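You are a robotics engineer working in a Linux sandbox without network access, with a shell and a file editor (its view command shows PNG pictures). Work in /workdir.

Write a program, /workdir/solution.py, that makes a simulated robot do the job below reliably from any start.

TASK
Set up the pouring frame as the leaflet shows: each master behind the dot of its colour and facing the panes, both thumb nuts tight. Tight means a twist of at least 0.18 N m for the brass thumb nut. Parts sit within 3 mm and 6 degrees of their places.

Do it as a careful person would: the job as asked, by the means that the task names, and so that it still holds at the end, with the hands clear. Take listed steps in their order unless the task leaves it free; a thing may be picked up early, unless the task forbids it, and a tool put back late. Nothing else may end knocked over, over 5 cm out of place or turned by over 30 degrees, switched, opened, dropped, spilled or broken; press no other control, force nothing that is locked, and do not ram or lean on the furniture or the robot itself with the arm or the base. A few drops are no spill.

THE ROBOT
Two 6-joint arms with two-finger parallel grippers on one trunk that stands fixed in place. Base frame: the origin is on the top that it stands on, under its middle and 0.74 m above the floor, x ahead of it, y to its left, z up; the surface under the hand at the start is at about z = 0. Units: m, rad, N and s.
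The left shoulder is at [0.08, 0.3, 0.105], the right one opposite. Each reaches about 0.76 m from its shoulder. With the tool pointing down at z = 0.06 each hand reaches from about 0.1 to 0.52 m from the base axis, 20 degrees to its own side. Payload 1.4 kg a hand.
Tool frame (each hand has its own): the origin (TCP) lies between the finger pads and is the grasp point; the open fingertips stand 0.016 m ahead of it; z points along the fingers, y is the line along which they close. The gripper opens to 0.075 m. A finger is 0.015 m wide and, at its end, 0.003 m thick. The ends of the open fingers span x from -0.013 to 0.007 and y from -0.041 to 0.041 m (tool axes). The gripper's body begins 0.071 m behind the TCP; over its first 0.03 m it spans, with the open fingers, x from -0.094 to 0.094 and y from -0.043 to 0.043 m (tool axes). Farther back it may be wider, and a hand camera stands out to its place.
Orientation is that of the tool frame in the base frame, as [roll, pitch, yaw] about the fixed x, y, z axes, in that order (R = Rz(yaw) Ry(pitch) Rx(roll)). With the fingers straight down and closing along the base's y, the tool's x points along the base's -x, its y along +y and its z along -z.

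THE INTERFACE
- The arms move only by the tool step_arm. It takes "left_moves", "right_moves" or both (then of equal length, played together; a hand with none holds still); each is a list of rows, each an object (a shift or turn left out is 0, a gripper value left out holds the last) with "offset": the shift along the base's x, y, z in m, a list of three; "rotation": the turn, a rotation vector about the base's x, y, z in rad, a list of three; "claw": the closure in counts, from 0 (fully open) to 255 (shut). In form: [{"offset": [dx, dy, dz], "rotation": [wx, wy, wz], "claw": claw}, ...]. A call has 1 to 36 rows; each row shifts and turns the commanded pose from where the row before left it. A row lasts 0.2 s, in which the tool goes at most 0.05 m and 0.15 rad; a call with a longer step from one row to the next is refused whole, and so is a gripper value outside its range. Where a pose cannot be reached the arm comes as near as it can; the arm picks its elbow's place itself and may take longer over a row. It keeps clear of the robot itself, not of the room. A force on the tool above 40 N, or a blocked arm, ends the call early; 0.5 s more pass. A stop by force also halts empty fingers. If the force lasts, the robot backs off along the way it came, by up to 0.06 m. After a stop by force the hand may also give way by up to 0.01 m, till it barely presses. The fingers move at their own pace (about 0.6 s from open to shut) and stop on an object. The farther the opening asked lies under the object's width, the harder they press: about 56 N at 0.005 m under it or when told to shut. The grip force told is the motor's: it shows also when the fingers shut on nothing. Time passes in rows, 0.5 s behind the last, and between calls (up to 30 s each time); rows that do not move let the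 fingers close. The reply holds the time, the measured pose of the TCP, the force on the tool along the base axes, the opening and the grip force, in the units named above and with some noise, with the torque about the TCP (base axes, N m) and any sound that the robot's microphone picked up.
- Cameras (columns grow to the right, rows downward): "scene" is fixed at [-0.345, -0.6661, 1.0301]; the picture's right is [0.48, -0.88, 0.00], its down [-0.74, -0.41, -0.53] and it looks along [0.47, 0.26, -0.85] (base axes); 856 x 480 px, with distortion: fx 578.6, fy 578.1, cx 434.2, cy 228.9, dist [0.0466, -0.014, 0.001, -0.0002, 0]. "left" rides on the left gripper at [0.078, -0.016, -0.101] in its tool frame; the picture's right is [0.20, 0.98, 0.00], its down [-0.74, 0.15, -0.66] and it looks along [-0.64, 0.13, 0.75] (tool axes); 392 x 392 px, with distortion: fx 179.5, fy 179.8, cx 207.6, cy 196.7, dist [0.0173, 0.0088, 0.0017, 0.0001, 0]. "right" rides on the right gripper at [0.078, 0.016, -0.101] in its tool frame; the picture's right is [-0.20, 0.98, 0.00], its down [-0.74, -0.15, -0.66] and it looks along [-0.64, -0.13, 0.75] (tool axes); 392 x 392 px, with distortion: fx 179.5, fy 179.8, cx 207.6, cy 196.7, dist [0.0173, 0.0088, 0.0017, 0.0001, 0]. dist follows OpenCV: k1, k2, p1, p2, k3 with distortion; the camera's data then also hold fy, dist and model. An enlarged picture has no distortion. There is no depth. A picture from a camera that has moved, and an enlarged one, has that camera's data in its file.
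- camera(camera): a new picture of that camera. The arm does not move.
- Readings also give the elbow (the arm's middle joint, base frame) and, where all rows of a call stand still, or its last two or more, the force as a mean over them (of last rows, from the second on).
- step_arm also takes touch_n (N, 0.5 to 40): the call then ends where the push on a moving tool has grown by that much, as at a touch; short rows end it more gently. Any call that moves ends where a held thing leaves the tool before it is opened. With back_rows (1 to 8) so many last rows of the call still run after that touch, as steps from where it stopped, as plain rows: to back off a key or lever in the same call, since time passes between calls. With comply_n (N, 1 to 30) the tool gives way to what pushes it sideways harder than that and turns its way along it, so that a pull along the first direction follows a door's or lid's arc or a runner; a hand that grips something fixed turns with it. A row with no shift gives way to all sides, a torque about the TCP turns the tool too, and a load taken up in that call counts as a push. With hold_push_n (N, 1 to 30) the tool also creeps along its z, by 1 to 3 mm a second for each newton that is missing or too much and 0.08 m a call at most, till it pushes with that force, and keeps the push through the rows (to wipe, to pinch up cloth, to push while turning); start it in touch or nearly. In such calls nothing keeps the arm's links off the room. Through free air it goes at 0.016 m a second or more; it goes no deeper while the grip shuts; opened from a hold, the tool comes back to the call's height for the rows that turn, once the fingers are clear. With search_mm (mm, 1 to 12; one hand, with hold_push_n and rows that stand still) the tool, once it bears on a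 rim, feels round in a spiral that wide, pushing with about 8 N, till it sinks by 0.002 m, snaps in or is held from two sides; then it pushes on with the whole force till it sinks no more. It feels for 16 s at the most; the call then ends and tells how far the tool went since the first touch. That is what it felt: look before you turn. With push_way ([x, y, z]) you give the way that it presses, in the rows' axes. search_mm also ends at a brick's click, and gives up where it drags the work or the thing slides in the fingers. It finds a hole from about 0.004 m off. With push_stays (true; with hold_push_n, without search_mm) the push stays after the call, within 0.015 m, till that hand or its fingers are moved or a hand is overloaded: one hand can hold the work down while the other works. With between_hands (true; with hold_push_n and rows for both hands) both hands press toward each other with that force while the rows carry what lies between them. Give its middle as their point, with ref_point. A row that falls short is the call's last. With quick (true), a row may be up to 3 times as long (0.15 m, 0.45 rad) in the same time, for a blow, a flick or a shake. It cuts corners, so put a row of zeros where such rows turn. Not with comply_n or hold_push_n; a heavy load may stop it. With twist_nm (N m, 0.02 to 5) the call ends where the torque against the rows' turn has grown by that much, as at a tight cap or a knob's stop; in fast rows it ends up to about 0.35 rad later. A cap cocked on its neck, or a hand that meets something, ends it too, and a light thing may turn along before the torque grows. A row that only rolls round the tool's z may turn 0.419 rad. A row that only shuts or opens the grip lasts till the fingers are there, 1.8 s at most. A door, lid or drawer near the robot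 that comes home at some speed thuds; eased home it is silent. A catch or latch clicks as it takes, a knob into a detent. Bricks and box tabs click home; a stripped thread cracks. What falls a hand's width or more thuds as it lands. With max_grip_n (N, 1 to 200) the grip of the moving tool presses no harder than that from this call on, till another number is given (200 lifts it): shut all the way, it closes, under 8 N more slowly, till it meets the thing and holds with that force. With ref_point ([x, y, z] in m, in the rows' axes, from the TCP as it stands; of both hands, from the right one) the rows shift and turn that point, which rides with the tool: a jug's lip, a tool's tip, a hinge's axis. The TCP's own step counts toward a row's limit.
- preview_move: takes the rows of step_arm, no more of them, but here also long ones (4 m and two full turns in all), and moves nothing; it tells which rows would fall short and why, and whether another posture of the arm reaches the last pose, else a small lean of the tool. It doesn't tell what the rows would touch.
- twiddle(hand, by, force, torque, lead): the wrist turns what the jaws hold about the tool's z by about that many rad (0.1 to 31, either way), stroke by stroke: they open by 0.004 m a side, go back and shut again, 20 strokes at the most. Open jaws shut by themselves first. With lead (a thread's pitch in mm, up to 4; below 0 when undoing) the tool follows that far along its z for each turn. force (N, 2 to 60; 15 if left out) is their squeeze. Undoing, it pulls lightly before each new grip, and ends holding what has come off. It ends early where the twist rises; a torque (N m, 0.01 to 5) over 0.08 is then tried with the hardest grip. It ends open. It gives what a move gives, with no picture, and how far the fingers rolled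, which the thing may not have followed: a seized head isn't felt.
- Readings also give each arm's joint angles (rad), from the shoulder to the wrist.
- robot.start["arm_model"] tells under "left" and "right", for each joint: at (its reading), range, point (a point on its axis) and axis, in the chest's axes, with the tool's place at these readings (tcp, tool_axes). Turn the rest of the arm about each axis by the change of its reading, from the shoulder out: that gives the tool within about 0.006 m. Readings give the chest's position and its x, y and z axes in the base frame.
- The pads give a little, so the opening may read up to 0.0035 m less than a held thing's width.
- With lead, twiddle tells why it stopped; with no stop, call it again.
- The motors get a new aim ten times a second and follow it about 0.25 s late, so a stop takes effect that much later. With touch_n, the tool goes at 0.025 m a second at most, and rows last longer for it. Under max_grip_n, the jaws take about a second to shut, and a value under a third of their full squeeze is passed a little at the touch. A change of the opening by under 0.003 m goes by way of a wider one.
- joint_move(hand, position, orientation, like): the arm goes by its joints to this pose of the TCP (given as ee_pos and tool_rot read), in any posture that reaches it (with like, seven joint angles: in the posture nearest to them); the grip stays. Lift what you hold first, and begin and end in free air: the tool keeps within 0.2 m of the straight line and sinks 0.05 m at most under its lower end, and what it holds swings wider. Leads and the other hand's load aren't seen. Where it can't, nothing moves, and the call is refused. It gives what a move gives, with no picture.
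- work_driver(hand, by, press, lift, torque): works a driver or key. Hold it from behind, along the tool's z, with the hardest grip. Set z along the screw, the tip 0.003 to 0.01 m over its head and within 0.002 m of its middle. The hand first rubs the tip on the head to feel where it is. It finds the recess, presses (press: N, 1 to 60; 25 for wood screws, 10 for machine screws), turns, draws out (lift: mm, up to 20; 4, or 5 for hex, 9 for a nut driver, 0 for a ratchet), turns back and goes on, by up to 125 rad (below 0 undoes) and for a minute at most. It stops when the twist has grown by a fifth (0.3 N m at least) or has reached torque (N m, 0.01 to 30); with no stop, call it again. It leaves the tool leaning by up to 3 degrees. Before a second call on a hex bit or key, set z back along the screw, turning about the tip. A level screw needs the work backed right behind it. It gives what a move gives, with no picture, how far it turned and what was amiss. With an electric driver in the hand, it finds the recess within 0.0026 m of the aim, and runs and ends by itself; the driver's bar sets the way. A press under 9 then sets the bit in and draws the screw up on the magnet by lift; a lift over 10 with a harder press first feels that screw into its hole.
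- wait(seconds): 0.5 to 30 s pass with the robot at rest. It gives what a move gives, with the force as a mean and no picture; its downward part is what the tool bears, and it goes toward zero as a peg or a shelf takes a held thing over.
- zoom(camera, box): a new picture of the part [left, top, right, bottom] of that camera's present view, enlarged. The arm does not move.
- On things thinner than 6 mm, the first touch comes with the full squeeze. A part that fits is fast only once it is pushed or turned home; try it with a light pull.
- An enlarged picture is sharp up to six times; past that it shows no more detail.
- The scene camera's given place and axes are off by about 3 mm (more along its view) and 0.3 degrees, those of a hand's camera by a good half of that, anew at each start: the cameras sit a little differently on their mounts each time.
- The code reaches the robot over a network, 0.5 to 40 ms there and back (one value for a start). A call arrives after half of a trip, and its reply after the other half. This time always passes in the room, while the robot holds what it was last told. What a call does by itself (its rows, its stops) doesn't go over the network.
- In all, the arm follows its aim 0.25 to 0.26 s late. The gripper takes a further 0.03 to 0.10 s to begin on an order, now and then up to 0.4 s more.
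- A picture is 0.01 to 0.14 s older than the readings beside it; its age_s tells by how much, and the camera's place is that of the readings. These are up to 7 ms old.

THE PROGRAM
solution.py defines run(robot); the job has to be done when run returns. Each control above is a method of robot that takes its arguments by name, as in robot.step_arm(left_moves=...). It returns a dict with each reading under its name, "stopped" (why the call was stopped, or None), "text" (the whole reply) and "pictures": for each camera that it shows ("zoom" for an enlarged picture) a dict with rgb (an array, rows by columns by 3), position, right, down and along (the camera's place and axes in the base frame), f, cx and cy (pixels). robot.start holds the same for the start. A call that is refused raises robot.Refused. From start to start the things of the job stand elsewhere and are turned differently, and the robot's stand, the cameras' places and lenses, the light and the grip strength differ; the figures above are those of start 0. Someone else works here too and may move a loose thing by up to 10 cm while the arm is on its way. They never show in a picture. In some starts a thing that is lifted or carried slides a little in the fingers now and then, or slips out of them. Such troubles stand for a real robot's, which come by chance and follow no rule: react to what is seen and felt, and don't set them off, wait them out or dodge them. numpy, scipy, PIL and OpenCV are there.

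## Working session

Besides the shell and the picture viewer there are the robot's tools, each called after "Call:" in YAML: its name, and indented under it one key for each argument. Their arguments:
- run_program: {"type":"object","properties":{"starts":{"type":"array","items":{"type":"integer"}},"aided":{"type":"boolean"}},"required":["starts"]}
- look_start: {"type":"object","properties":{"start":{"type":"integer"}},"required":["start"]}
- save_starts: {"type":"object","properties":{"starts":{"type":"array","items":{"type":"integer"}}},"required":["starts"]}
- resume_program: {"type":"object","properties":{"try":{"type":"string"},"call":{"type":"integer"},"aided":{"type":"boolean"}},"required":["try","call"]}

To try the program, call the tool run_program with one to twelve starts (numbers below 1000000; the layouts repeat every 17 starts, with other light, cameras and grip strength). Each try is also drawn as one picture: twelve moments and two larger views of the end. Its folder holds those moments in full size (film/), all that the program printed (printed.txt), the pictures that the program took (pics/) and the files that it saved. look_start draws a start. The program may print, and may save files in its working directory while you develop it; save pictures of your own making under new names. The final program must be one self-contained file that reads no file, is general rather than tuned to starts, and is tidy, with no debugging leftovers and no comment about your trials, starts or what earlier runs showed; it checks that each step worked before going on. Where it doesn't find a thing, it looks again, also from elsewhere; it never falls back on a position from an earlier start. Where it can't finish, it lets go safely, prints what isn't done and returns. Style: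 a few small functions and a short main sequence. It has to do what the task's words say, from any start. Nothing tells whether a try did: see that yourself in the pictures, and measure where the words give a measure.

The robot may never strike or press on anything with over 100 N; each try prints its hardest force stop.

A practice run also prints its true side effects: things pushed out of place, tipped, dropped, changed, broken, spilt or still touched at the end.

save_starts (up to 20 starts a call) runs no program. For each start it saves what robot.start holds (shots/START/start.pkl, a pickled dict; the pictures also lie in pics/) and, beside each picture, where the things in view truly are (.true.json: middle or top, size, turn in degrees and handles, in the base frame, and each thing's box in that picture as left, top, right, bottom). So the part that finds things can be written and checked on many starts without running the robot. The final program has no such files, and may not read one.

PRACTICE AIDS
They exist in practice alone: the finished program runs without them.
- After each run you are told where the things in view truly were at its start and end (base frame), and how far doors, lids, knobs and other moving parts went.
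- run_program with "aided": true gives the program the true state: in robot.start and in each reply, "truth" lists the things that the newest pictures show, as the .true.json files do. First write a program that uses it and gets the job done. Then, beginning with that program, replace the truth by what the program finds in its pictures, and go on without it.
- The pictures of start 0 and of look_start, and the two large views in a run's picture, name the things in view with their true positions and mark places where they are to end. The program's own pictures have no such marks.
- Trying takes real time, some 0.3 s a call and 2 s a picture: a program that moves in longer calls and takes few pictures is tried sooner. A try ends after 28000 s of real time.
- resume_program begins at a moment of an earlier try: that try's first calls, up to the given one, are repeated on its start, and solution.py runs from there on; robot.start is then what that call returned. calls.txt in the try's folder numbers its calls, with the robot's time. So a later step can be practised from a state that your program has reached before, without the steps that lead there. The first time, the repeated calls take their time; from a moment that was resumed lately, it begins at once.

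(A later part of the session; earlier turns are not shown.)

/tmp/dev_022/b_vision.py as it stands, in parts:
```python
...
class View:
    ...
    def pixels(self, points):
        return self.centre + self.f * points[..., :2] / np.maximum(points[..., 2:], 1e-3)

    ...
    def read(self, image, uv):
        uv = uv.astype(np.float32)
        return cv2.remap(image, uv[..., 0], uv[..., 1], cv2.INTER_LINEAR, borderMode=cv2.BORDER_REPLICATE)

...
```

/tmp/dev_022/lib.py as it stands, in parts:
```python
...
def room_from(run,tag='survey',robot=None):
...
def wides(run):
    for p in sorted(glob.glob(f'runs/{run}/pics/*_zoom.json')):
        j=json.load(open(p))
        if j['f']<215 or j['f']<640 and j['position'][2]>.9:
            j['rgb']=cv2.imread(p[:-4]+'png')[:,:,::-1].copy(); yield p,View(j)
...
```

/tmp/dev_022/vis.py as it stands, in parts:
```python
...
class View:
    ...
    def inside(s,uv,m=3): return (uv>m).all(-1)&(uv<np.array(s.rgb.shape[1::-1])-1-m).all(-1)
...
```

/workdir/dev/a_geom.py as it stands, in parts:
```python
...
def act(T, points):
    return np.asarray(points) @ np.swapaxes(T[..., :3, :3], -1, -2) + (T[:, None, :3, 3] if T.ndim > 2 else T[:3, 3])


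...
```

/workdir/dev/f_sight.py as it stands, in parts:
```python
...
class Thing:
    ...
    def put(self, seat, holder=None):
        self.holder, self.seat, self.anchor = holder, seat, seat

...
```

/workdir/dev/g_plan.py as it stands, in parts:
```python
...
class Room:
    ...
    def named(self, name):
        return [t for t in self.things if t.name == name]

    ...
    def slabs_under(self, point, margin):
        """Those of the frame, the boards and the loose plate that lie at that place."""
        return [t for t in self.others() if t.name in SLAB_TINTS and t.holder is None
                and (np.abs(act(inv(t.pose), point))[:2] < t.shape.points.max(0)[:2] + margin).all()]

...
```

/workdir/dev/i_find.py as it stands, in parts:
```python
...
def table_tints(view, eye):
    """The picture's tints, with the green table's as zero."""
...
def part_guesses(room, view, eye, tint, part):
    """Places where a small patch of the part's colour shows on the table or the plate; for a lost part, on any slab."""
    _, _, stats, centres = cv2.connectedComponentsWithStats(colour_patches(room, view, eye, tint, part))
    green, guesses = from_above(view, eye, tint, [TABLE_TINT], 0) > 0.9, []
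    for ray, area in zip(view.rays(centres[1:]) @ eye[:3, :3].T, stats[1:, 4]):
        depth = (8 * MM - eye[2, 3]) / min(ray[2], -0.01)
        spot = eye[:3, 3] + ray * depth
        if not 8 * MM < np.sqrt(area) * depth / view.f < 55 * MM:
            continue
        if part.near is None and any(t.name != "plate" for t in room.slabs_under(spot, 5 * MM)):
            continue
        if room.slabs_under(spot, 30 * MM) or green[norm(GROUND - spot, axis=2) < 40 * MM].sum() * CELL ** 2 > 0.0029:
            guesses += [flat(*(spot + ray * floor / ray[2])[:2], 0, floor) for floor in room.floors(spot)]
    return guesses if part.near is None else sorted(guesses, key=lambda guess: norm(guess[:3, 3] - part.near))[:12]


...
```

```bash
cd /workdir; cat dev/k_main.py; cat dev/build.py dev/z_util.py dev/y_aid.py dev/y_drop.py
```

```text
# ---------------------------------------------------------------- the job

ATTEMPTS, MOVES = 6, 40


def leaflet(room):
    """The parts in the leaflet's order, each with its seats on the frame."""
    yield "former", [shift(0, y * MM, 9 * MM) for y in CELLS]
    for colour, y in zip(room.dots, CELLS):
        yield colour, [shift(0, y * MM, 22 * MM)]
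    yield "divider", [flat(0, y * MM, np.pi / 2, 6 * MM) for y in WALLS]
    yield "pane", [shift(x * MM, 0, DECK * MM) for x in GROOVES]
    yield "plate", [shift(z=PILLAR_TOP * MM)]
    yield "nut", [shift(0, y * MM, THREAD_TOP * MM) for y in STUDS]


def open_steps(room):
    """The parts that the frame still lacks, each with its free places."""
    steps = [(name, [Place(room.frame, seat, KINDS[name].sink) for seat in seats]) for name, seats in leaflet(room)]
    return [(name, list(filter(room.is_free, places))) for name, places in steps if any(map(room.is_free, places))]


def free_homes(room, part):
    """The empty places on the part's board; a master's hole takes it turned any way."""
    homes = [t.home for t in room.things if isinstance(t, Part) and t.home and part.home and t.home.holder is part.home.holder]
    return [Place(home.holder, home.seat @ flat(0, 0, yaw * DEG), home.sink) for home in homes if room.is_free(home)
            for yaw in (range(0, 180, 20) if part.name in MASTERS else [0])]


def bare_spots(room, part):
    """Spots in the middle of the table that are seen to have room for the part."""
    arm = room.nearest_arm(part.pose[:3, 3])
    look_at(room, arm, MIDDLE)
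    view, reach = arm.view(), int((norm(part.shape.points - part.shape.middle, axis=1).max() + 0.02) / CELL)
    table = from_above(view, arm.eye, table_tints(view, arm.eye), [TABLE_TINT], 0)
    bare = cv2.erode(cv2.medianBlur(table.astype(np.float32), 3), np.ones((2 * reach + 1,) * 2)) > 0.4
    return sorted(GROUND[::8, ::8][bare[::8, ::8]], key=lambda spot: norm(spot - MIDDLE))[:120]


def stop_overs(room, part):
    """Places to set a part down between two grips, in groups: on its board, and on the table in each way it can lie."""
    yield free_homes(room, part)
    tilts = [tilt for tilt in part.kind.rests if -100 < tilt - tilt_of(part.pose) / DEG < 45 and tilt < 180]
    spots = bare_spots(room, part) if tilts else []
    for tilt in tilts:
        yield [Place(None, flat(*spot[:2], yaw_of(room.frame.pose) + 2.4 * k * part.fallen) @ part.shape.resting(0, 0, 0, tilt), 0.0)
               for k, spot in zip(range(60 if part.fallen else len(spots)), itertools.cycle(spots))]


def detour(room, part, takes, places):
    """The best stop-over, with the costs of the grips to it; where none leads on to a place, the most upright one."""
    kind, leading, others = part.kind, [], []
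    for stops in filter(None, stop_overs(room, part)):
        tilt = tilt_of(stops[0].pose)
        ways, goals = (kind.rescues, places + free_homes(room, part)) if tilt > DEG else (kind.grips, places)
        onward = np.min([give_costs(room, part, goal, ways) for goal in goals], 0)
        for k, stop in enumerate(itertools.takewhile(lambda _: len(leading) < 10, stops)):
            further = take_costs(room, part, stop.pose, kind.turns, ways, onward).min()
            costs = give_costs(room, part, stop, part.grips, takes) if np.isfinite(further) or k < 16 else np.inf
            if np.isfinite(costs).any():
                others.append((costs + 100 * tilt, stop))
                leading += [(costs + further, stop)] * int(np.isfinite(further))
        if leading:
            break
    if not (leading or others and part.fallen):
        raise Trouble("no hand can bring the %s to its place" % part.name)
    return min(leading or others, key=lambda option: option[0].min())


def next_move(room, parts, places):
    """Matches parts to places, a fallen part first, and gives the best move: (part, place, arm, grip)."""
    parts = [part for part in parts if part.fallen][:1] or parts
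    ways = parts[0].grips
    takes = np.array([take_costs(room, part, part.pose, part.approaches, ways) for part in parts])
    usable = np.where(np.isfinite(takes).any(0), 0, np.inf)
    gives = np.array([give_costs(room, parts[0], place, ways, usable) for place in places])
    least = np.minimum((takes[:, None] + gives[None]).min((2, 3)), 99)
    i, j = min(zip(*linear_sum_assignment(least)), key=lambda pair: least[pair])
    costs, place = takes[i] + gives[j], places[j]
    if np.isinf(costs.min()):
        i = takes.min((1, 2)).argmin()
        costs, place = detour(room, parts[i], takes[i], places)
    a, g = np.unravel_index(costs.argmin(), costs.shape)
    return parts[i], place, room.arms[a], ways[g]


def confirm(room, arm, part):
    """Checks that a part stands where it was put."""
    if not (is_seen(room, arm, part, 5 * MM) or is_seen_from_above(room, arm, part)):
        part.lose()
        raise Trouble("the %s is not where it was put" % part.name)


def fit_next(room):
    """Moves the next part to a free place, or to a stop-over; one that does not stand true in the frame is set anew."""
    for name, places in open_steps(room)[:1]:
        parts = [part for part in room.named(name) if part.known and part.holder is not room.frame]
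        if not parts:
            raise Trouble("a %s is not found" % name)
        for _ in range(3):
            part, place, arm, grip = next_move(room, parts, places)
            pick(room, arm, part, grip)
            put_in(room, arm, place)
            confirm(room, arm, part)
            if part.holder is not room.frame or name in ("plate", "nut") or part.stands_true():
                break
            part.anchor, parts, places = part.seat, [part], [place]


def empty_hands(room):
    """Lifts the hands clear, and takes what they still hold back to where it came from."""
    for arm in room.arms:
        arm.follow(room.clear_above(arm, arm.pose, 0.0, arm.width), pace=0.008, trust=0.0)
        if arm.load:
            put_in(room, arm, arm.load.haunts[0])


def persist(room, step, *args):
    """Does a step; after a trouble, empties the hands, looks again for what is in doubt, and tries in another posture,
    if need be with less room for the hand."""
    for attempt in range(ATTEMPTS):
        room.margin = MARGIN - max(attempt - 1, 0) * 0.8 * MM
        try:
            if attempt:
                empty_hands(room)
            if attempt and room.dots:
                look_again(room)
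            step(room, *args)
            break
        except Trouble as trouble:
            if attempt == ATTEMPTS - 1:
                raise
            print("Trying again, as %s." % trouble)
            for arm in room.arms:
                arm.mishaps.append(arm.q)
    for arm in room.arms:
        arm.mishaps.clear()


def assemble(room):
    for _ in range(MOVES):
        if not open_steps(room):
            return
        persist(room, fit_next)
    raise Trouble("the parts do not come to stand in their places")


def set_down(room):
    """Lowers what a hand still holds until it rests, lets it go, and parks the arms."""
    for arm in room.arms:
        if arm.load:
            lower(arm, shift(z=-act(arm.load.pose, arm.load.shape.points)[:, 2].min()) @ arm.load.pose, 5 * MM)
            let_go(arm, arm.width + JAW_ROOM)
    park(room, room.arms)


def stand_clear(room):
    for step in (empty_hands, set_down):
        try:
            step(room)
        except Trouble as trouble:
            print("The hands could not be cleared as planned, as %s." % trouble)


def run(robot):
    room = Room(robot)
    try:
        for arm in room.arms:
            wake(arm)
        persist(room, get_bearings)
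        persist(room, survey)
        assemble(room)
        for nut in room.named("nut"):
            persist(room, tighten, nut)
        print("The pouring frame is set up.")
    except Trouble as trouble:
        lacking = ["%d x %s" % (len(places), name) for name, places in open_steps(room)] + ["master colours"] * (not room.dots)
        print("Stopped, as %s. Not done: %s." % (trouble, ", ".join(lacking + ["tightening the nuts"])))
    stand_clear(room)
import sys,glob
def src(files): return ''.join(open(f'/workdir/dev/{f}.py').read() for f in files)
ALL=[f.split('/')[-1][:-3] for f in sorted(glob.glob('/workdir/dev/[a-m]_*.py'))]
if __name__=='__main__':
    open('/workdir/solution.py','w').write(src(ALL+sys.argv[1:]))


import pickle, time, os
np.set_printoptions(precision=2, suppress=True, linewidth=200)
LOG = open('log.txt', 'w')
def log(*a): print(*a, file=LOG, flush=True)
def dm(x): return np.r_[x[:3] / DEG, x[3:] / MM]
def overlay(view, shape, C, scale=1):
    im = cv2.resize(np.ascontiguousarray(view.rgb[:, :, ::-1]), None, fx=scale, fy=scale, interpolation=cv2.INTER_CUBIC)
    p, uv, n = view.samples(shape, C)
    if len(p):
        a, s = view.nearest_edges(uv, n, 3)
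        for u, ok in zip(uv, (abs(a) < 1.2) & (s > 0.0075)):
            cv2.circle(im, tuple(((u + .5) * scale * 4 - 2).round().astype(int)), 3, (0, 255, 0) if ok else (0, 0, 255), -1, cv2.LINE_AA, 2)
    return im
def truth_pose(t, turn_=90):
    return flat(t['centre'][0], t['centre'][1], np.radians(t['yaw'] + turn_), t['foot_top_z'][0])
def jpath(a, b):
    return np.linspace(a, b, int(np.abs(a - b).max() / 0.05) + 2)[1:]

import json
NAMES={'sprue former':'former','band master':'gold','signet master':'silver','stone master':'copper','heart master':'teal','aluminium divider':'divider','clear pane':'pane','top plate':'plate','thumb nut':'nut'}
NAME = lambda shape: [k for k, v in list(globals().items()) + list(MASTERS.items()) if isinstance(v, Shape) and v.lines is shape.lines][0]
DUMP = open('matches.pkl', 'wb')
_match, NPIC, LAST, ROOM = match, [0], {}, []
def match(camera, shape, guesses, doubt, reach=0.0, screens=(), views=None):
    views = views or [camera.view(act(guesses[0], shape.points), reach + 4 * MM)]
    T, info, met = _match(camera, shape, guesses, doubt, reach, screens, views)
    name = NAME(shape)
    NPIC[0] += 1
    log('   #%d' % NPIC[0], camera.name, name, 'met %.2f' % met, dm(offset(guesses[0], T)).round(1) if len(guesses) < 9 else 'tilt %.0f' % (tilt_of(T) / DEG), 'at', (act(T, shape.middle) * 1e3).round())
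    if met < .45 and len(guesses) > 9: return T, info, met
    if views[0]: pickle.dump((name, cv2.imencode('.png', views[0].rgb)[1], views[0].f, views[0].centre, camera.eye, np.array(guesses), doubt, reach, [b.points for b in shape.solids], [(NAME(a), b) for a, b, _ in views[0].screens], T, met, NPIC[0]), DUMP); DUMP.flush()
    if views[0]: cv2.imwrite('m%03d.jpg' % NPIC[0], overlay(views[0], shape, inv(camera.eye) @ T))
    return T, info, met
def traced(f, show=lambda *a: '', before=None):
    def g(*a, **k):
        if before: log(before(*a))
        try: r = f(*a, **k)
        except Trouble as e:
            if not hasattr(e, 'logged'): e.logged = 1; log('!! TROUBLE', e, 'in', f.__name__, 't', LAST.get('time_s'))
            raise
        s = show(r, *a)
        if s: log(' ', f.__name__, s)
        return r
    return g
_glide, MISSES = Arm.glide, []
def glide(self, T, *a, **k):
    r = _glide(self, T, *a, **k); MISSES.append('%+.1f' % ((self.pose - T)[2, 3] * 1e3)); return r
Arm.glide, _settle = glide, Arm.settle
def settle(self, *a): MISSES.clear(); return _settle(self, *a)
Arm.settle = traced(settle, lambda r, a, T, *_: '%s t=%.0f miss %s dz %s' % (r, a.reply['time_s'], dm(np.r_[offset(T, a.pose)[:3], (a.pose - T)[:3, 3]]).round(1), ' '.join(MISSES)))
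Arm.set_jaws = traced(Arm.set_jaws, lambda r, a, w: '%.1f -> %.1f f=%.0f' % (w * 1e3, a.width * 1e3, a.reply[a.name + '_gripper_force']))
_follow = Arm.follow
def follow(self, path, pace=0.04, trust=1.0, **o):
    r = _follow(self, path, pace, trust, **o)
    if trust == 0 and self.load: log('    push', 'lag', (self.read - self.aim)[:3, 3] * 1e3, 'on frame', dm(offset(ROOM[0].frame.pose, self.load.pose))[3:])
    if 'twist_nm' in o: log('    twist', o, r, self.reply[self.name + '_torque'])
    return r
Arm.follow = follow
def truth_line(room, part):
    tr = LAST.get('truth') or []
    for t in tr:
        if 'pouring frame' == t['name']: LAST['frame'] = truth_pose(t)
    tr = [t for t in tr if any(k in t['name'] and n == part.name for k, n in NAMES.items())]
    if not tr or 'frame' not in LAST: return ''
    top = act(part.pose, part.shape.points)[:, 2]
    mine = act(inv(room.frame.pose) @ part.pose, (part.shape.points.min(0) + part.shape.points.max(0)) / 2)
    t = min(tr, key=lambda t: norm(act(inv(LAST['frame']), t['centre']) - mine))
    return '%s true-believed %s tilt %d span %.0f/%.1f at %s' % (part.name, (act(inv(LAST['frame']), t['centre']) - mine) * 1e3, t['tilt'], np.ptp(t['foot_top_z']) * 1e3, np.ptp(top) * 1e3, (mine * 1e3).round())
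locate_load = traced(locate_load, lambda r, room, arm: truth_line(room, arm.load))
watch_load = traced(watch_load, lambda r, room, arm, thing: 't %s' % LAST.get('time_s'), lambda *a: '  watch t %s' % LAST.get('time_s'))
confirm = traced(confirm, lambda r, room, arm, part: (truth_line(room, part) or part.name + ' ok') + ' mytilt %.1f' % (tilt_of(part.seat) / DEG))
pick = traced(pick, before=lambda room, arm, part, grip: '== %s %s %s lean %.0f w %.0f at %s t %s' % (part.name, part.pose[:3, 3], arm.name, np.degrees(np.arccos(-grip[0][2, 2])), grip[1] * 1e3, (act(grip[0], PINCH[:3, 3]) * 1e3).round(), LAST.get('time_s')))
put_in = traced(put_in, before=lambda room, arm, place: '  put_in %s %s' % (place.holder and place.holder.name, place.seat[:3, 3] * 1e3))
stroke = traced(stroke, lambda r, arm, nut, tools, *a: '%s n=%d lean %.0f ended %s t %s' % (arm.name, len(tools), np.degrees(np.arccos(-tools[0][2, 2])), r and round(np.degrees(r)), LAST.get('time_s')))
height_error = traced(height_error, lambda r, room, arm, part: '%.1f %s' % (r * 1e3, truth_line(room, part)))
examine = traced(examine, lambda r, room, part: '%s met %.0f ' % (part.name, part.met) + (truth_line(room, part) + ' mytilt %.0f' % (tilt_of(part.pose) / DEG) if part.known else ''), lambda *a: '  examine t %s' % LAST.get('time_s'))
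check_frame = traced(check_frame, lambda r, room: str([t.name for t in room.things if not t.known]), lambda *a: '  check_frame')
detour = traced(detour, lambda r, *a: 'cost %.0f tilt %.0f at %s' % (r[0].min(), tilt_of(r[1].pose) / DEG, (r[1].pose[:3, 3] * 1e3).round()))
fit_next, tighten, empty_hands, move = traced(fit_next), traced(tighten, before=lambda *a: '== tighten'), traced(empty_hands), traced(move)
def save(room, tag):
    st = dict(things=[(t.name, t.met, None if t.holder is None else (t.holder.name), t.seat, t.anchor) for t in room.things], back=room.back, dots=room.dots,
              arms=[(a.truth.sightings, a.truth.x, a.mount, a.aim) for a in room.arms])
    pickle.dump(st, open(f'state_{tag}.pkl', 'wb'))
def found(room):
    for t in room.things:
        if not t.holder and (t.near is not None or not LAST.get('surveyed')): log('  found', t.name, '%.2f' % t.met, None if t.seat is None else ((act(t.pose, t.shape.middle) * 1e3).round(), round(tilt_of(t.pose) / DEG)))
    LAST['surveyed'] = 1
    return 't %s' % LAST.get('time_s')
survey = traced(survey, lambda r, room: (save(room, 'survey'), log('DOTS', room.dots), found(room))[2])
look_again = traced(look_again, lambda r, room: found(room))
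class Watch:
    def __init__(s, r): s.r, s.start, s.Refused = r, r.start, r.Refused
    def __getattr__(s, n):
        def f(**k):
            r = getattr(s.r, n)(**k)
            LAST.update({k: r[k] for k in ('time_s', 'truth') if r.get(k)})
            for t in r.get('truth') or []:
                if t['tilt'] > 12 and not any(a.load for a in ROOM[0].arms) and LAST.get(t['name']) != t['centre']:
                    LAST[t['name']] = t['centre']; log('  TRUTH', t['name'], t['centre'], t['tilt'], t['yaw'])
            if r.get('stopped'): log('  STOP', r['stopped'])
            odd = {k: v for k, v in r.items() if n == 'step_arm' and not k.startswith(('left_', 'right_', 'chest')) and 'joints allow' not in k and k not in ('text', 'pictures', 'truth', 'time_s', 'stopped')}
            if odd: log('  NOTE', str(odd)[:200])
            return r
        return f
_run, _Room = run, Room.__init__
def _init(self, robot): _Room(self, robot); ROOM.append(self)
Room.__init__ = _init
def run(robot):
    _run(Watch(robot)); save(ROOM[0], 'end'); log('END', LAST.get('time_s'))

PLANS=[([-0.1582, 0.4267, 0.8038], {'drop': {'former': [1, 2, 4], 'nut': [1, 2]}, 'skip': ['gold', 'silver', 'copper', 'teal', 'divider', 'pane']}), ([-0.169, 0.6553, 1.1465], {'drop': {'former': [1, 2, 4], 'nut': [1, 2]}, 'skip': ['gold', 'silver', 'copper', 'teal', 'divider', 'pane']}), ([0.0194, 0.0848, 1.1057], {'drop': {'former': [1, 2, 4], 'nut': [1, 2]}, 'skip': ['gold', 'silver', 'copper', 'teal', 'divider', 'pane']}), ([0.0591, 0.0571, 1.0297], {'drop': {'former': [1, 2, 4], 'nut': [1, 2]}, 'skip': ['gold', 'silver', 'copper', 'teal', 'divider', 'pane'], 'undo': 1}), ([-0.2227, -0.491, 0.7813], {'drop': {'gold': [1], 'copper': [1], 'teal': [1]}, 'skip': ['divider', 'pane', 'plate', 'nut']}), ([0.0887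, -0.0331, 1.0751], {'drop': {'silver': [1], 'gold': [1], 'teal': [1]}, 'skip': ['divider', 'pane', 'plate', 'nut']})]
PLAN, CARRIES, RNG, GONE, SEEN_PARTS = {}, {}, np.random.default_rng(int(time.time() * 1e3) % 10**9), [], []
_put_in, _run2, _tighten, _open, _find = put_in, run, tighten, open_steps, find
def put_in(room, arm, place):
    part = arm.load
    if PLAN and part not in SEEN_PARTS:
        SEEN_PARTS.append(part); CARRIES[part.name] = CARRIES.get(part.name, 0) + 1
        if CARRIES[part.name] in PLAN['drop'].get(part.name, []):
            turned = best_turn(room, arm, part, place.pose, part.kind.turns, inv(part.seat), place.sink + 0.008, arm.width + LET_GO)
            path, pace = room.route(arm, room.clear_above(arm, place.pose @ turned @ inv(part.seat), place.sink + 0.02, arm.width))
            k = max(2, int(len(path) * RNG.uniform(0.1, 0.9)))
            arm.follow(path[:k], pace[:k])
            log('!! DEV DROP', part.name, (part.pose[:3, 3] * 1e3).round(), 't', LAST.get('time_s'))
            arm.robot.step_arm(**{arm.name + '_moves': [{'claw': int(255 * (1 - (arm.width + .012) / .075))}]})
            arm.set_jaws(0)
    return _put_in(room, arm, place)
def open_steps(room):
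    if not PLAN: return _open(room)
    steps = [(n, [p for p in ps if not any(g == n and abs(y - p.seat[1, 3]) < .003 or g == 'former' and n in MASTERS and abs(y - p.seat[1, 3]) < .003 for g, y in GONE)]) for n, ps in _open(room) if n not in PLAN['skip']]
    return [s for s in steps if s[1]] if LAST['time_s'] < 2000 else []
def find(room, wanted):
    global SURVEY
    keep = SURVEY
    if PLAN and wanted[0].near is not None: SURVEY = sorted(keep, key=lambda s: norm(s - wanted[0].near))[:2]
    try: _find(room, wanted)
    finally: SURVEY = keep
_assemble = assemble
def assemble(room):
    global ATTEMPTS
    if not PLAN: return _assemble(room)
    n, last = 0, None
    while open_steps(room):
        name, places = open_steps(room)[0]
        n, last = (n + 1 if last == (name, len(places)) else 0), (name, len(places))
        try:
            if n > 5: raise Trouble('too many moves')
            for attempt in range(5):
                room.margin = MARGIN - max(attempt - 1, 0) * 0.8 * MM
                try:
                    if attempt: empty_hands(room); look_again(room)
                    fit_next(room); break
                except Trouble as e:
                    if attempt == 4 or attempt and ('not found' in str(e) or 'no hand' in str(e)): raise
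                    for a in room.arms: a.mishaps.append(a.q)
        except Trouble as e:
            name, places = open_steps(room)[0] if open_steps(room) else (name, places)
            log('!! GAVE UP', name, e); GONE.append((name, places[0].seat[1, 3]))
            if name == 'plate': PLAN['skip'].append('nut')
            try: empty_hands(room)
            except Trouble: set_down(room)
            for t in room.named(name):
                if t.holder is None and (not t.known or t.fallen): t.met, t.name = 0.9, 'junk'; break
        for a in room.arms: a.mishaps.clear()
def tighten(room, nut):
    if PLAN and ('undo' not in PLAN or nut.holder is not room.frame): return
    _tighten(room, nut)
    if PLAN:
        arm, tools = widest_stroke(room, nut)
        for twist in (0.18, 0.24, 0.3, 0.4):
            arm.settle(shift(z=20 * MM) @ nut.pose @ tools[-1]); sight(room, arm, room.frame)
            r = stroke(arm, nut, tools[::-1][:4], 0.006, twist); log('!! UNDO', twist, r and r / DEG)
            if r is None: break
        let_go(arm, arm.width)
def run(robot):
    for key, plan in PLANS:
        if norm(np.array(key) - robot.start['pictures']['scene']['position']) < 2e-4: PLAN.update(plan)
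    log('PLAN', PLAN)
    _run2(robot)
```

```bash
cd /workdir; cat dev/lib.py dev/q1.py dev/lg.py; ls runs | tail -15; ls runs/023_start11 | head -20; ls runs/023_start11/pics | wc -l
```

```text
import sys,os,pickle; sys.path.insert(0,'/workdir/dev')
from build import src,ALL
from mont import mont
os.chdir('/tmp'); exec(src(ALL+['z_util'])); os.chdir('/workdir')
def mkview(rgb,f,c,T): return View(dict(rgb=rgb,f=f,cx=c[0],cy=c[1],right=T[:3,0],down=T[:3,1],along=T[:3,2],position=T[:3,3]))
def stream(path):
    with open(path,'rb') as f:
        n=0
        while True:
            try: r=pickle.load(f)
            except EOFError: return
            n+=1
            name,png,ff,c,eye,guess,doubt,reach,turns,screens,T,met=r[:12]; n=r[12] if len(r)>12 else n
            yield dict(n=n,name=name,png=png,f=ff,c=c,eye=eye,guess=guess,doubt=doubt,reach=reach,turns=turns,screens=screens,T=T,met=met)
def sview(r):
    v=mkview(cv2.imdecode(r['png'],1),r['f'],r['c'],r['eye']); v.screens=[((globals().get(a) or MASTERS[a]),b,MM) for a,b in r['screens']]; return v
def room_from(run,tag='survey',robot=None):
    st=pickle.load(open(f'/workdir/runs/{run}/state_{tag}.pkl','rb'))
    start=pickle.load(open('/workdir/shots/%d/start.pkl'%(int(run.split('start')[1])%17),'rb'))
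    robot=robot(start) if robot else type('R',(),dict(start=start))
    room=Room(robot); room.back,room.dots=st['back'],st['dots']
    for t,(n,met,h,seat,anchor) in zip(room.things,st['things']):
        t.met,t.seat,t.anchor=met,seat,anchor; t.holder=None if h is None else [x for x in room.things+room.arms if x.name==h][0]
    for t in room.things:
        if t.holder and 'board' in t.holder.name: t.home=Place(t.holder,t.anchor,.011)
    for a,(si,x,m,aim) in zip(room.arms,st['arms']): a.truth.sightings,a.mount=si,m; a.truth.adopt(x)
    return room
import glob,json
def wides(run):
    for p in sorted(glob.glob(f'runs/{run}/pics/*_zoom.json')):
        j=json.load(open(p))
        if j['f']<215 or j['f']<640 and j['position'][2]>.9:
            j['rgb']=cv2.imread(p[:-4]+'png')[:,:,::-1].copy(); yield p,View(j)
class Cam:
    def __init__(s,r): s.eye=r['eye']
    def screens(s): return []
def rematch(r,shape,guesses,doubt,reach):
    v=sview(r); scr=[(a,r['eye']@b) for a,b,_ in v.screens]
    return match(Cam(r),shape,guesses,doubt,reach,scr,[v])
def crop(r,sh,T,size=.024,px=300):
    v=sview(r); C=inv(r['eye'])@T; c=v.pixels(act(C,sh.middle)); h=v.f*size/norm(act(C,sh.middle)); k=int(np.ceil(px/2/h))
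    return [cv2.resize(cv2.getRectSubPix(im,(int(2*h*k),)*2,tuple(c*k)),(px,px)) for im in (cv2.resize(v.rgb[:,:,::-1].copy(),None,fx=k,fy=k,interpolation=cv2.INTER_CUBIC),overlay(v,sh,C,k))]
exec(open('/workdir/dev/lib.py').read())
run=sys.argv[1]; P=np.array(list(map(float,sys.argv[2:5])))/1e3; after=int(sys.argv[5]); out=[]
for p,v in wides(run):
    n=int(os.path.basename(p).split('_')[0])
    if n<after: continue
    uv=v.pixels(act(inv(v.T),P))
    if v.inside(uv) and act(inv(v.T),P)[2]>0:
        im=cv2.resize(v.rgb[:,:,::-1].copy(),(480,480) if v.f<215 else (856,480)); k=480/v.rgb.shape[0]
        cv2.circle(im,tuple((uv*k).astype(int)),35,(0,0,255),1); cv2.putText(im,str(n),(5,20),0,.7,(0,0,255),2); out.append(im)
print(len(out)); hand=[i for i in out if i.shape[1]==480][:3]; sc=[i for i in out if i.shape[1]>480][:1]
rows=[np.hstack(hand+[np.zeros((480,480,3),np.uint8)]*(3-len(hand)))]+[np.hstack([s,np.zeros((480,1440-856,3),np.uint8)]) for s in sc]
cv2.imwrite('dev/v/a.jpg',np.vstack(rows))
import sys,re
run,pat,before,after=sys.argv[1],sys.argv[2],int(sys.argv[3]),int(sys.argv[4]); nth=int(sys.argv[5]) if len(sys.argv)>5 else 0
L=[re.sub(r'\[ ','[',re.sub(r'\s+',' ',l)).replace(' ]',']').strip() for l in open(f'/workdir/runs/{run}/log.txt') if 'set_jaws' not in l or 'f=0' not in l]
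L=[re.sub(r' dz .*','',l) if 'settle True' in l else l for l in L]
k=[i for i,l in enumerate(L) if re.search(pat,l)][nth]
print('\n'.join(l[:150] for l in L[max(0,k-before):k+after+1]))
022_start68
022_start7
022_start71
023_start1
023_start10
023_start11
023_start4
023_start6
023_start60
023_start63
023_start65
023_start66
023_start68
023_start7
023_start71
calls.txt
film
film.png
log.txt
m001.jpg
m002.jpg
m003.jpg
m004.jpg
m005.jpg
m006.jpg
m007.jpg
m008.jpg
m009.jpg
m010.jpg
m011.jpg
m012.jpg
m013.jpg
m014.jpg
m015.jpg
m016.jpg
906
```

```bash
cd /workdir; cat dev/fuzz.py dev/fake.py dev/t9.py dev/ed.py; ls dev
```

```text
# runs the real control logic against a perfect robot and a dice-throwing matcher, to shake out Python errors
src0=open('/workdir/dev/fake.py').read()
exec(src0.split("def sight(")[0]); exec('def world'+src0.split("def world")[1].split("if __name__")[0])
import traceback,collections
PIC=None; CALLS=collections.Counter()
def zoom(s,camera,box):
    assert box[2]>box[0] and box[3]>box[1] and min(box)>=0, box
    return {'pictures':{'zoom':s.start['pictures'][camera]}}
Fake.zoom=zoom
_sa=Fake.step_arm
def step_arm(s,**k):
    r=_sa(s,**k)
    if 'twist_nm' in k and R.random()<.6: r['stopped']='torque'; 
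    for a in ROOM.arms:
        if a.load and R.random()<(P/2 if a.load.name in ('former','gold','copper') else P/12): s.r[a.name+'_gripper_width']=r[a.name+'_gripper_width']=0.
    return r
Fake.step_arm=step_arm
def match(camera,shape,guesses,doubt,reach=0.,screens=(),views=None):
    views=views or [camera.view(act(guesses[0],shape.points),reach+4*MM)]
    assert doubt.shape==(6,6); [s.points for s,T in screens]
    g=guesses[0] if len(guesses)<9 else guesses[len(guesses)//6]
    return nudge(g,R.normal(0,1,6)*np.r_[[.0005]*3,[.0001]*3]), inv(spread(.2,.5)), np.float64(.92 if R.random()>P else R.uniform(.2,.7))
def scan(room,camera,wanted):
    for t in wanted:
        if not t.sure and R.random()<.6:
            if isinstance(t,Part):
                if not t.kind.rests: continue
                for _ in range(200):
                    p=MIDDLE+R.normal(0,.1,3)*(1,1,0); T=flat(*p[:2],R.uniform(0,7))@t.shape.resting(0,0,0,R.choice([x for x in t.kind.rests if 0<x<110] or [0]))
                    if box_gaps(act(T,t.shape.skin)[None],np.zeros(len(t.shape.skin)),[(o.pose,c) for o in room.others(t) for c in o.shape.boxes]).min()>.015 and norm(p)>.12: break
                t.put(T)
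            t.met=.9
def table_tints(view,eye): return np.zeros(view.rgb.shape,np.float32)+np.float32(TABLE_TINT)
def from_above(*a): return np.ones(GROUND.shape[:2],np.float32)
_pick=pick
def pick(room,arm,part,grip): arm.robot.hold=grip[1]; _pick(room,arm,part,grip)
_lower=lower
def lower(*a): return _lower(*a) and R.random()>3*P
_tg=tighten
def tighten(room,nut): room.scene.robot.hold=.026; _tg(room,nut)
def wake(arm): arm.follow(jpath(arm.q,PARKED[arm.name]))
def get_bearings(room): pass
def survey(room): pass
def stroke(arm,nut,tools,pace,twist,_s=stroke): r=_s(arm,nut,tools,pace,twist); return r and .1
for n in 'check_former watch_load examine check_frame is_in_a_haunt detour bare_spots set_down height_error is_seen_from_above find tighten'.split():
    def wrap(n=n,f=globals()[n]):
        def g(*a,**k): CALLS[n]+=1; return f(*a,**k)
        return g
    globals()[n]=wrap()
Calibration.refit=lambda s: None
_Room=Room
for k in map(int,sys.argv[2:]):
    R=np.random.default_rng(k); P=float(sys.argv[1]); Room=_Room
    robot,ROOM=world([0,1,3,4,5,6,7,8,9,10,11,12,14,15,16][k%15]); Room=lambda r: ROOM
    for n,seats in list(leaflet(ROOM))[:[0,1,5,6,7][k%5]]:
        for p,seat in zip(ROOM.named(n),seats): p.put(seat,ROOM.frame)
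    MOVES=4; t=time.time(); print('--- seed',k,flush=True)
    try: run(robot)
    except Exception: traceback.print_exc(limit=-4)
    print(dict(CALLS),'%.0fs'%(time.time()-t),flush=True)
# offline check of planning only: perfect robot, no pictures.  args: starts (>=100: jittered variants of start%17... ) or run names
exec(open('/workdir/dev/lib.py').read())
import json,time,glob,builtins
NAMES={'sprue former':'former','band master':'gold','signet master':'silver','stone master':'copper','heart master':'teal','aluminium divider':'divider','clear pane':'pane','top plate':'plate','thumb nut':'nut'}
class Fake:
    class Refused(Exception): pass
    def __init__(s,start): s.start=start; s.r={k:v for k,v in start.items() if k!='pictures'}; s.r['stopped']=None; s.rows=0; s.hold=.026
    def step_arm(s,**k):
        for h in BASES:
            for row in k.get(h+'_moves',[]):
                s.rows+=1
                assert norm(row.get('offset',0))<=.05 and norm(row.get('rotation',0))<=.15, row
                s.r[h+'_ee_pos']=np.array(s.r[h+'_ee_pos'])+row.get('offset',0)
                s.r[h+'_tool_rot']=(Rotation.from_rotvec(row.get('rotation',[0,0,0]))*Rotation.from_euler('xyz',s.r[h+'_tool_rot'])).as_euler('xyz')
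                if 'claw' in row: s.r[h+'_gripper_width']=max(.075*(1-row['claw']/255),s.hold if row['claw']==255 else 0)
        return dict(s.r)
def sight(*a): return True
is_seen=locate=locate_load=look_again=confirm=sight
def lower(arm,goal,e): arm.glide(goal@inv(arm.load.seat)); return True
def stroke(arm,nut,tools,*a): OUT.append('%s%dx%d'%(arm.name[0].upper(),np.degrees(np.arccos(-tools[0][2,2])),len(tools))); return .1
def height_error(*a): return 0
def watch_load(*a): pass
def bare_spots(room,part):
    r=norm(part.shape.points-part.shape.middle,axis=1).max()+.02
    spots=[p for p in GROUND[::8,::8].reshape(-1,3) if norm(p-MIDDLE)<.25 and norm(p)>.06+r and all((np.abs(act(inv(t.pose),p))[:2]>t.shape.points.max(0)[:2]+r).any() for t in room.others(part) if not t.holder)]
    return sorted(spots,key=lambda p:norm(p-MIDDLE))[:120]
_detour=detour
def detour(*a):
    c,s=_detour(*a); OUT.append('RELAY%.0f'%(tilt_of(s.pose)/DEG)); return c,s
_route=Room.route; OUT=[]
def route(self,arm,goal):
    names=['table','p0','p1','p2','o1','o2','o3','baseL','footL','baseR','footR']+[t.name for t in self.others(arm.load) for _ in t.shape.boxes]+['own']
    try: path,pace=_route(self,arm,goal)
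    except Trouble:
        g=self.gaps(arm,np.array([arm.q,goal]),arm.width,arm.load)[0]; OUT.append('FAIL%s%s'%([names[k] for k in g.argmin(1)],g.min(1)*1e3)); raise
    g,b=self.gaps(arm,path,arm.width,arm.load); i,k=np.unravel_index(g.argmin(),g.shape)
    if g.min()<.004: OUT.append('[%s %.0f @%d/%d]'%(names[k],g.min()*1e3,i,len(path)))
    if b.max()>.03: OUT.append('[back %.0f]'%(b.max()*1e3))
    return path,pace
Room.route=route
_pick=pick
def pick(room,arm,part,grip):
    arm.robot.hold=grip[1]; OUT.append('%s:%s%d'%(part.name[:2],arm.name[0].upper(),np.degrees(np.arccos(-grip[0][2,2])))+('!' if grip[2]>3.9 else '')); _pick(room,arm,part,grip); arm.robot.hold0=grip[1]
def world(s):
    rng=np.random.default_rng(s); jit=s>=17; s%=17
    robot=Fake(pickle.load(open(f'shots/{s}/start.pkl','rb'))); room=Room(robot); tr={}
    for p in room.things: p.put(None)
    for c in ('scene','left','right'):
        for t in json.load(open(f'shots/{s}/pics/000_{c}.true.json'))['things']: tr[(t['name'],*t['centre'])]=t
    W=flat(*rng.normal(0,.012,2)*jit,rng.normal(0,.02)*jit)
    for t in tr.values():
        if 'pouring frame'==t['name']: room.frame.put(W@truth_pose(t))
        for k,n in NAMES.items():
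            if k in t['name'] and not t['tilt']: [p for p in room.named(n) if p.seat is None][0].put(W@truth_pose(t,0 if n=='divider' else 90))
    for b,ps,x in (('master board',[room.named(n)[0] for n in MASTERS],-.0242),('divider board',room.named('divider'),0),('pane board',room.named('pane'),0)):
        ok=[p for p in ps if p.seat is not None]
        if len(ok)<len(ps): ps[2].put(ok[0].pose@inv(ok[1].pose)@ok[0].pose if len(ok)==2 and ok[0].pose[0,3]>ok[1].pose[0,3] else ok[1].pose@inv(ok[0].pose)@ok[1].pose)
        B=room.named(b)[0]; B.put(flat(*np.mean([p.pose[:2,3] for p in ps],0),yaw_of(ps[0].pose))@shift(x))
        for p in ps: p.lodge(inv(B.pose)@p.pose,B)
    if room.named('plate')[0].seat is None: room.named('plate')[0].put(room.frame.pose@shift(.12))
    for p in room.things:
        while p.seat is None:
            q=np.array([rng.uniform(.1,.45),room.frame.pose[1,3]-rng.uniform(.2,.5),0])
            if norm(q-BASES['right'])>.14 and norm(q)>.11 and all((np.abs(act(inv(t.pose),q))[:2]>t.shape.points.max(0)[:2]+.035).any() for t in room.others()): p.put(flat(*q[:2]))
        p.met=1
    room.back=max(act(t.pose,t.shape.points)[:,0].max() for t in room.others() if t.name in SLAB_TINTS)+.02; room.dots=['silver','gold','copper','teal']
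    for a in room.arms:
        if jit: a.truth.adopt(rng.normal(0,.7,len(a.truth.SIZES))*np.r_[np.ones(12),.1,.1,.3,np.ones(6)])
    return robot,room
if __name__=='__main__':
  for s in sys.argv[1:]:
    if '_' in s: room=room_from(s,robot=Fake); robot=room.scene.robot
    else: robot,room=world(int(s))
    for a in room.arms: a.follow(jpath(a.q,PARKED[a.name]))
    t0=time.time(); OUT.clear()
    def persist(room,step,*a): return step(room,*a)
    try:
        assemble(room)
        for n in room.named('nut'): tighten(room,n)
    except Trouble as e: OUT.append('XXX(%s)'%e)
    print(s,*[o for i,o in enumerate(OUT) if o!=OUT[i-1] or ':' in o],'%.0fs'%(time.time()-t0),flush=True)
exec(open('/workdir/dev/fake.py').read().split("if __name__")[0])
_nm=next_move
def next_move(room,parts,places):
    t=time.time(); r=_nm(room,parts,places); part,place,arm,grip=r
    c=(take_costs(room,part,part.pose,part.approaches,[grip]))[room.arms.index(arm),0],give_costs(room,part,place,[grip])[room.arms.index(arm),0]
    T=part.pose@best_turn(room,arm,part,part.pose,part.approaches,grip[0],.025,grip[1]+JAW_ROOM)@grip[0]
    U=place.pose@best_turn(room,arm,part,place.pose,part.kind.turns,grip[0],place.sink+.008,grip[1]+LET_GO)@grip[0]
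    SEQ.append('%s %.0f>%.0f lean %.0f/%.0f own%.0f c%.0f/%.0f %s %.0fs;'%(arm.name[0],tilt_of(part.pose)/DEG,tilt_of(place.pose)/DEG,180-tilt_of(T)/DEG,180-tilt_of(U)/DEG,grip[2],*c,place.holder.name[:5] if place.holder else '',time.time()-t)); return r
SEQ=[]
for k in map(int,sys.argv[1:]):
    rng=np.random.default_rng(k); s=[0,1,3,4,5,6,7,8,9,10,11,12,14,15,16][k%15]
    robot,room=world(s); OUT.clear(); SEQ.clear()
    for a in room.arms: a.follow(jpath(a.q,PARKED[a.name]))
    name=['former','gold','divider','nut','copper','former','teal','silver'][k%8]
    for n,seats in leaflet(room):
        if n==name: break
        for p,seat in zip(room.named(n),seats): p.put(seat,room.frame)
    part=room.named(name)[0]; a=part.pose[:3,3]; b=room.frame.pose[:3,3]; part.put(None)
    tilt=rng.choice([t for t in part.kind.rests if t])
    while True:
        p=a+(b-a)*rng.uniform()+rng.normal(0,.04,3); p[2]=0
        T=flat(*p[:2],rng.uniform(0,7))@part.shape.resting(0,0,room.floors(p)[-1]+.0002,tilt)
        if box_gaps(act(T,part.shape.skin)[None],np.zeros(len(part.shape.skin)),[(t.pose,c) for t in room.others() for c in t.shape.boxes]).min()>0 and norm(p)>.09: break
    part.put(T); z=room.floors(p)[-1]
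    try:
        for _ in range(5):
            fit_next(room)
            if part.holder is room.frame: break
    except Trouble as e: SEQ.append('XXX %s'%e)
    print(k,name,(p[:2]*1e3).round(),'z%.0f'%(z*1e3),'t%d'%tilt,'OK' if part.holder is room.frame else 'FAIL',*SEQ,*[o for o in OUT if o[0]=='['],flush=True)
def sub(f,a,b):
    f='/workdir/dev/'+f+'.py'; s=open(f).read(); assert s.count(a)==1,(f,s.count(a),a); open(f,'w').write(s.replace(a,b))
def between(f,a,b,new):
    p='/workdir/dev/'+f+'.py'; s=open(p).read(); i=s.index(a); j=s.index(b,i) if b else len(s); open(p,'w').write(s[:i]+new+s[j:])
007_start6.pkl
007_start7.pkl
__pycache__
a_geom.py
b_vision.py
build.py
c1.py
c2.py
c3.py
c4.py
c_shapes.py
d1.py
d2.py
d3.py
d4.py
d5.py
d6.py
d7.py
d8.py
d_kin.py
e1.py
e_arm.py
ed.py
err1.py
err2.py
err3.py
f2.py
f3.py
f_sight.py
fake.py
fit.py
fuzz.py
g.py
g2.py
g3.py
g_plan.py
geo.py
h_hands.py
i_find.py
k_main.py
kin.py
lags.py
lg.py
lib.py
lint.py
list.py
mkdrop.py
mm.py
mont.py
mv.py
ns.py
p1.py
p2.py
q1.py
s1.py
s2.py
s3.py
s4.py
shp.py
sl.py
sl2.py
st.py
t1.py
t10.py
t11.py
t12.py
t2.py
t3.py
t4.py
t5.py
t6.py
t7.py
t8.py
t9.py
t_kin.py
t_plan.py
top.py
v
vis.py
w1.py
w2.py
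w3.py
w4.py
x1.py
x2.py
x3.py
x4.py
x5.py
x_body.py
y_aid.py
y_drop.py
z_util.py
```

```bash
cd /workdir; grep -h -E "DEV DROP|TROUBLE|GAVE UP|found|TRUTH" runs/023_start11/log.txt | cut -c1-170 | awk '!s[$0]++' | head -50; echo; grep -h -E "TROUBLE|found |TRUTH" runs/023_start60/log.txt | cut -c1-170 | awk '!s[$0]++' | tail -20
```

```text
  found frame 1.00 (array([339., 176.,  17.]), 0)
  found master board 0.98 (array([279., -66.,   6.]), 0)
  found divider board 0.83 (array([278., 392.,   7.]), 0)
  found pane board 0.87 (array([ 417., -106.,    7.]), 0)
  found former 0.84 (array([490., -76.,  11.]), 0)
  found former 0.87 (array([258., 140.,  11.]), 0)
  found former 0.87 (array([249., 223.,  11.]), 0)
  found former 0.96 (array([188., -25.,  11.]), 0)
  found plate 0.98 (array([448., 203.,   5.]), 0)
  found nut 0.98 (array([ 270., -213.,    8.]), 0)
  found nut 0.87 (array([ 328., -253.,    8.]), 0)
  TRUTH brass sprue former [0.211, 0.171, 0.008] 94 142.0
  TRUTH brass sprue former [0.21, 0.17, 0.01] 100 148.0
!! TROUBLE the former is not where it was seen in pick t 493.9
  TRUTH brass sprue former [0.201, 0.165, 0.008] 90 128.0
  found former 1.00 (array([196., 166.,   8.]), 90)
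!! TROUBLE the former is not where it was seen in pick t 571.9
  found former 1.00 (array([196., 165.,   8.]), 90)
!! DEV DROP silver [393. 189. 162.] t 796.3
!! TROUBLE the silver slipped out of the fingers in set_jaws t 798.1
  TRUTH silver signet master [0.199, 0.231, 0.004] 85 87.0
  found silver 0.00 None

  found frame 1.00 (array([360., -14.,  17.]), 0)
  found master board 0.98 (array([ 227., -320.,    6.]), 0)
  found divider board 0.92 (array([203., 103.,   7.]), 0)
  found pane board 0.98 (array([ 419., -318.,    7.]), 0)
  found former 1.00 (array([219., -69.,  11.]), 0)
  found former 0.95 (array([ 463., -123.,   11.]), 0)
  found former 0.98 (array([ 279., -129.,   11.]), 0)
  found former 0.98 (array([ 392., -524.,   11.]), 0)
  found plate 0.98 (array([478.,  41.,   5.]), 0)
  found nut 0.95 (array([ 203., -463.,    8.]), 0)
  found nut 0.88 (array([ 422., -467.,    8.]), 0)
!! TROUBLE the plate slipped out of the fingers in move t 1103.3
  TRUTH blue top plate [0.417, 0.099, 0.014] 24 -61.0
  found plate 0.00 None
!! TROUBLE a plate is not found in fit_next t 1872.3
!! TROUBLE a plate is not found in fit_next t 2673.0
!! TROUBLE a plate is not found in fit_next t 3494.9
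!! TROUBLE a plate is not found in fit_next t 4345.0
!! TROUBLE a plate is not found in fit_next t 5175.6
```

```bash
cd /workdir; cat > dev/f4.py <<'E'
exec(open('/workdir/dev/lib.py').read())
run,name,after=sys.argv[1],sys.argv[2],int(sys.argv[3]); P=np.array(list(map(float,sys.argv[4:7])))/1e3; near=np.array(list(map(float,sys.argv[7:9]))+[0])/1e3
room=room_from(run); part=room.named(name)[0]; part.put(None); part.near=near; n0=0
for p,v in wides(run):
    n=int(os.path.basename(p).split('_')[0])
    if n<after: continue
    g=part_guesses(room,v,v.T,table_tints(v,v.T),part); d=[norm((x[:3,3]-P)[:2]) for x in g]
    print(n,len(g),'bare',sum(not room.slabs_under(x[:3,3],.012) for x in g),'inside',v.inside(v.pixels(act(inv(v.T),P))),'rank',np.argmin(d) if d and min(d)<.025 else None)
    n0+=1
    if n0>9: break
E
python3 dev/lg.py 023_start11 'DEV DROP silver' 0 6; python3 dev/f4.py 023_start11 silver 366 199 231 5 250 150
```

```text
!! DEV DROP silver [393. 189. 162.] t 796.3
NOTE {'heard': 'thud'}
!! TROUBLE the silver slipped out of the fingers in set_jaws t 798.1
TRUTH silver signet master [0.199, 0.231, 0.004] 85 87.0
#137 right MASTER_BOARD met 0.99 [0.2 0.1 -0. -1.7 1.3 -0.3] at [280. -66. 6.]
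#138 right silver met 0.05 [0.7 5.2 0.5 0.4 -0.1 0.1] at [310. -86. 33.]
#139 right MASTER_BOARD met 0.91 [-0.1 0.2 -0.3 1.5 -1.9 -0.3] at [282. -68. 6.]
433 12 bare 2 inside True rank 3
448 12 bare 1 inside True rank 8
463 12 bare 1 inside True rank 2
479 12 bare 0 inside False rank None
495 12 bare 0 inside False rank None
525 12 bare 1 inside True rank 2
555 12 bare 0 inside False rank None
584 12 bare 0 inside False rank None
628 12 bare 2 inside True rank 3
643 12 bare 1 inside True rank 4
```

```bash
cd /workdir; cat > /tmp/e1.py <<'E'
import sys; sys.path.insert(0,'/workdir/dev'); from ed import *
sub('i_find','''    return guesses if part.near is None else sorted(guesses, key=lambda guess: norm(guess[:3, 3] - part.near))[:12]
''','''    if part.near is None:
        return guesses
    guesses.sort(key=lambda guess: norm(guess[:3, 3] - part.near))
    return [g for g in guesses if not room.slabs_under(g[:3, 3], 0)][:8] + [g for g in guesses if room.slabs_under(g[:3, 3], 0)][:6]
''')
E
python3 /tmp/e1.py; python3 dev/f4.py 023_start11 silver 366 199 231 5 393 189; python3 dev/q1.py 023_start11 199 231 5 366
```

```text
433 14 bare 2 inside True rank 7
448 14 bare 2 inside True rank 6
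463 14 bare 5 inside True rank 2
479 14 bare 0 inside False rank None
495 11 bare 0 inside False rank None
525 14 bare 5 inside True rank 1
555 12 bare 3 inside False rank None
584 14 bare 2 inside False rank None
628 14 bare 2 inside True rank 6
643 14 bare 3 inside True rank 4
8
```

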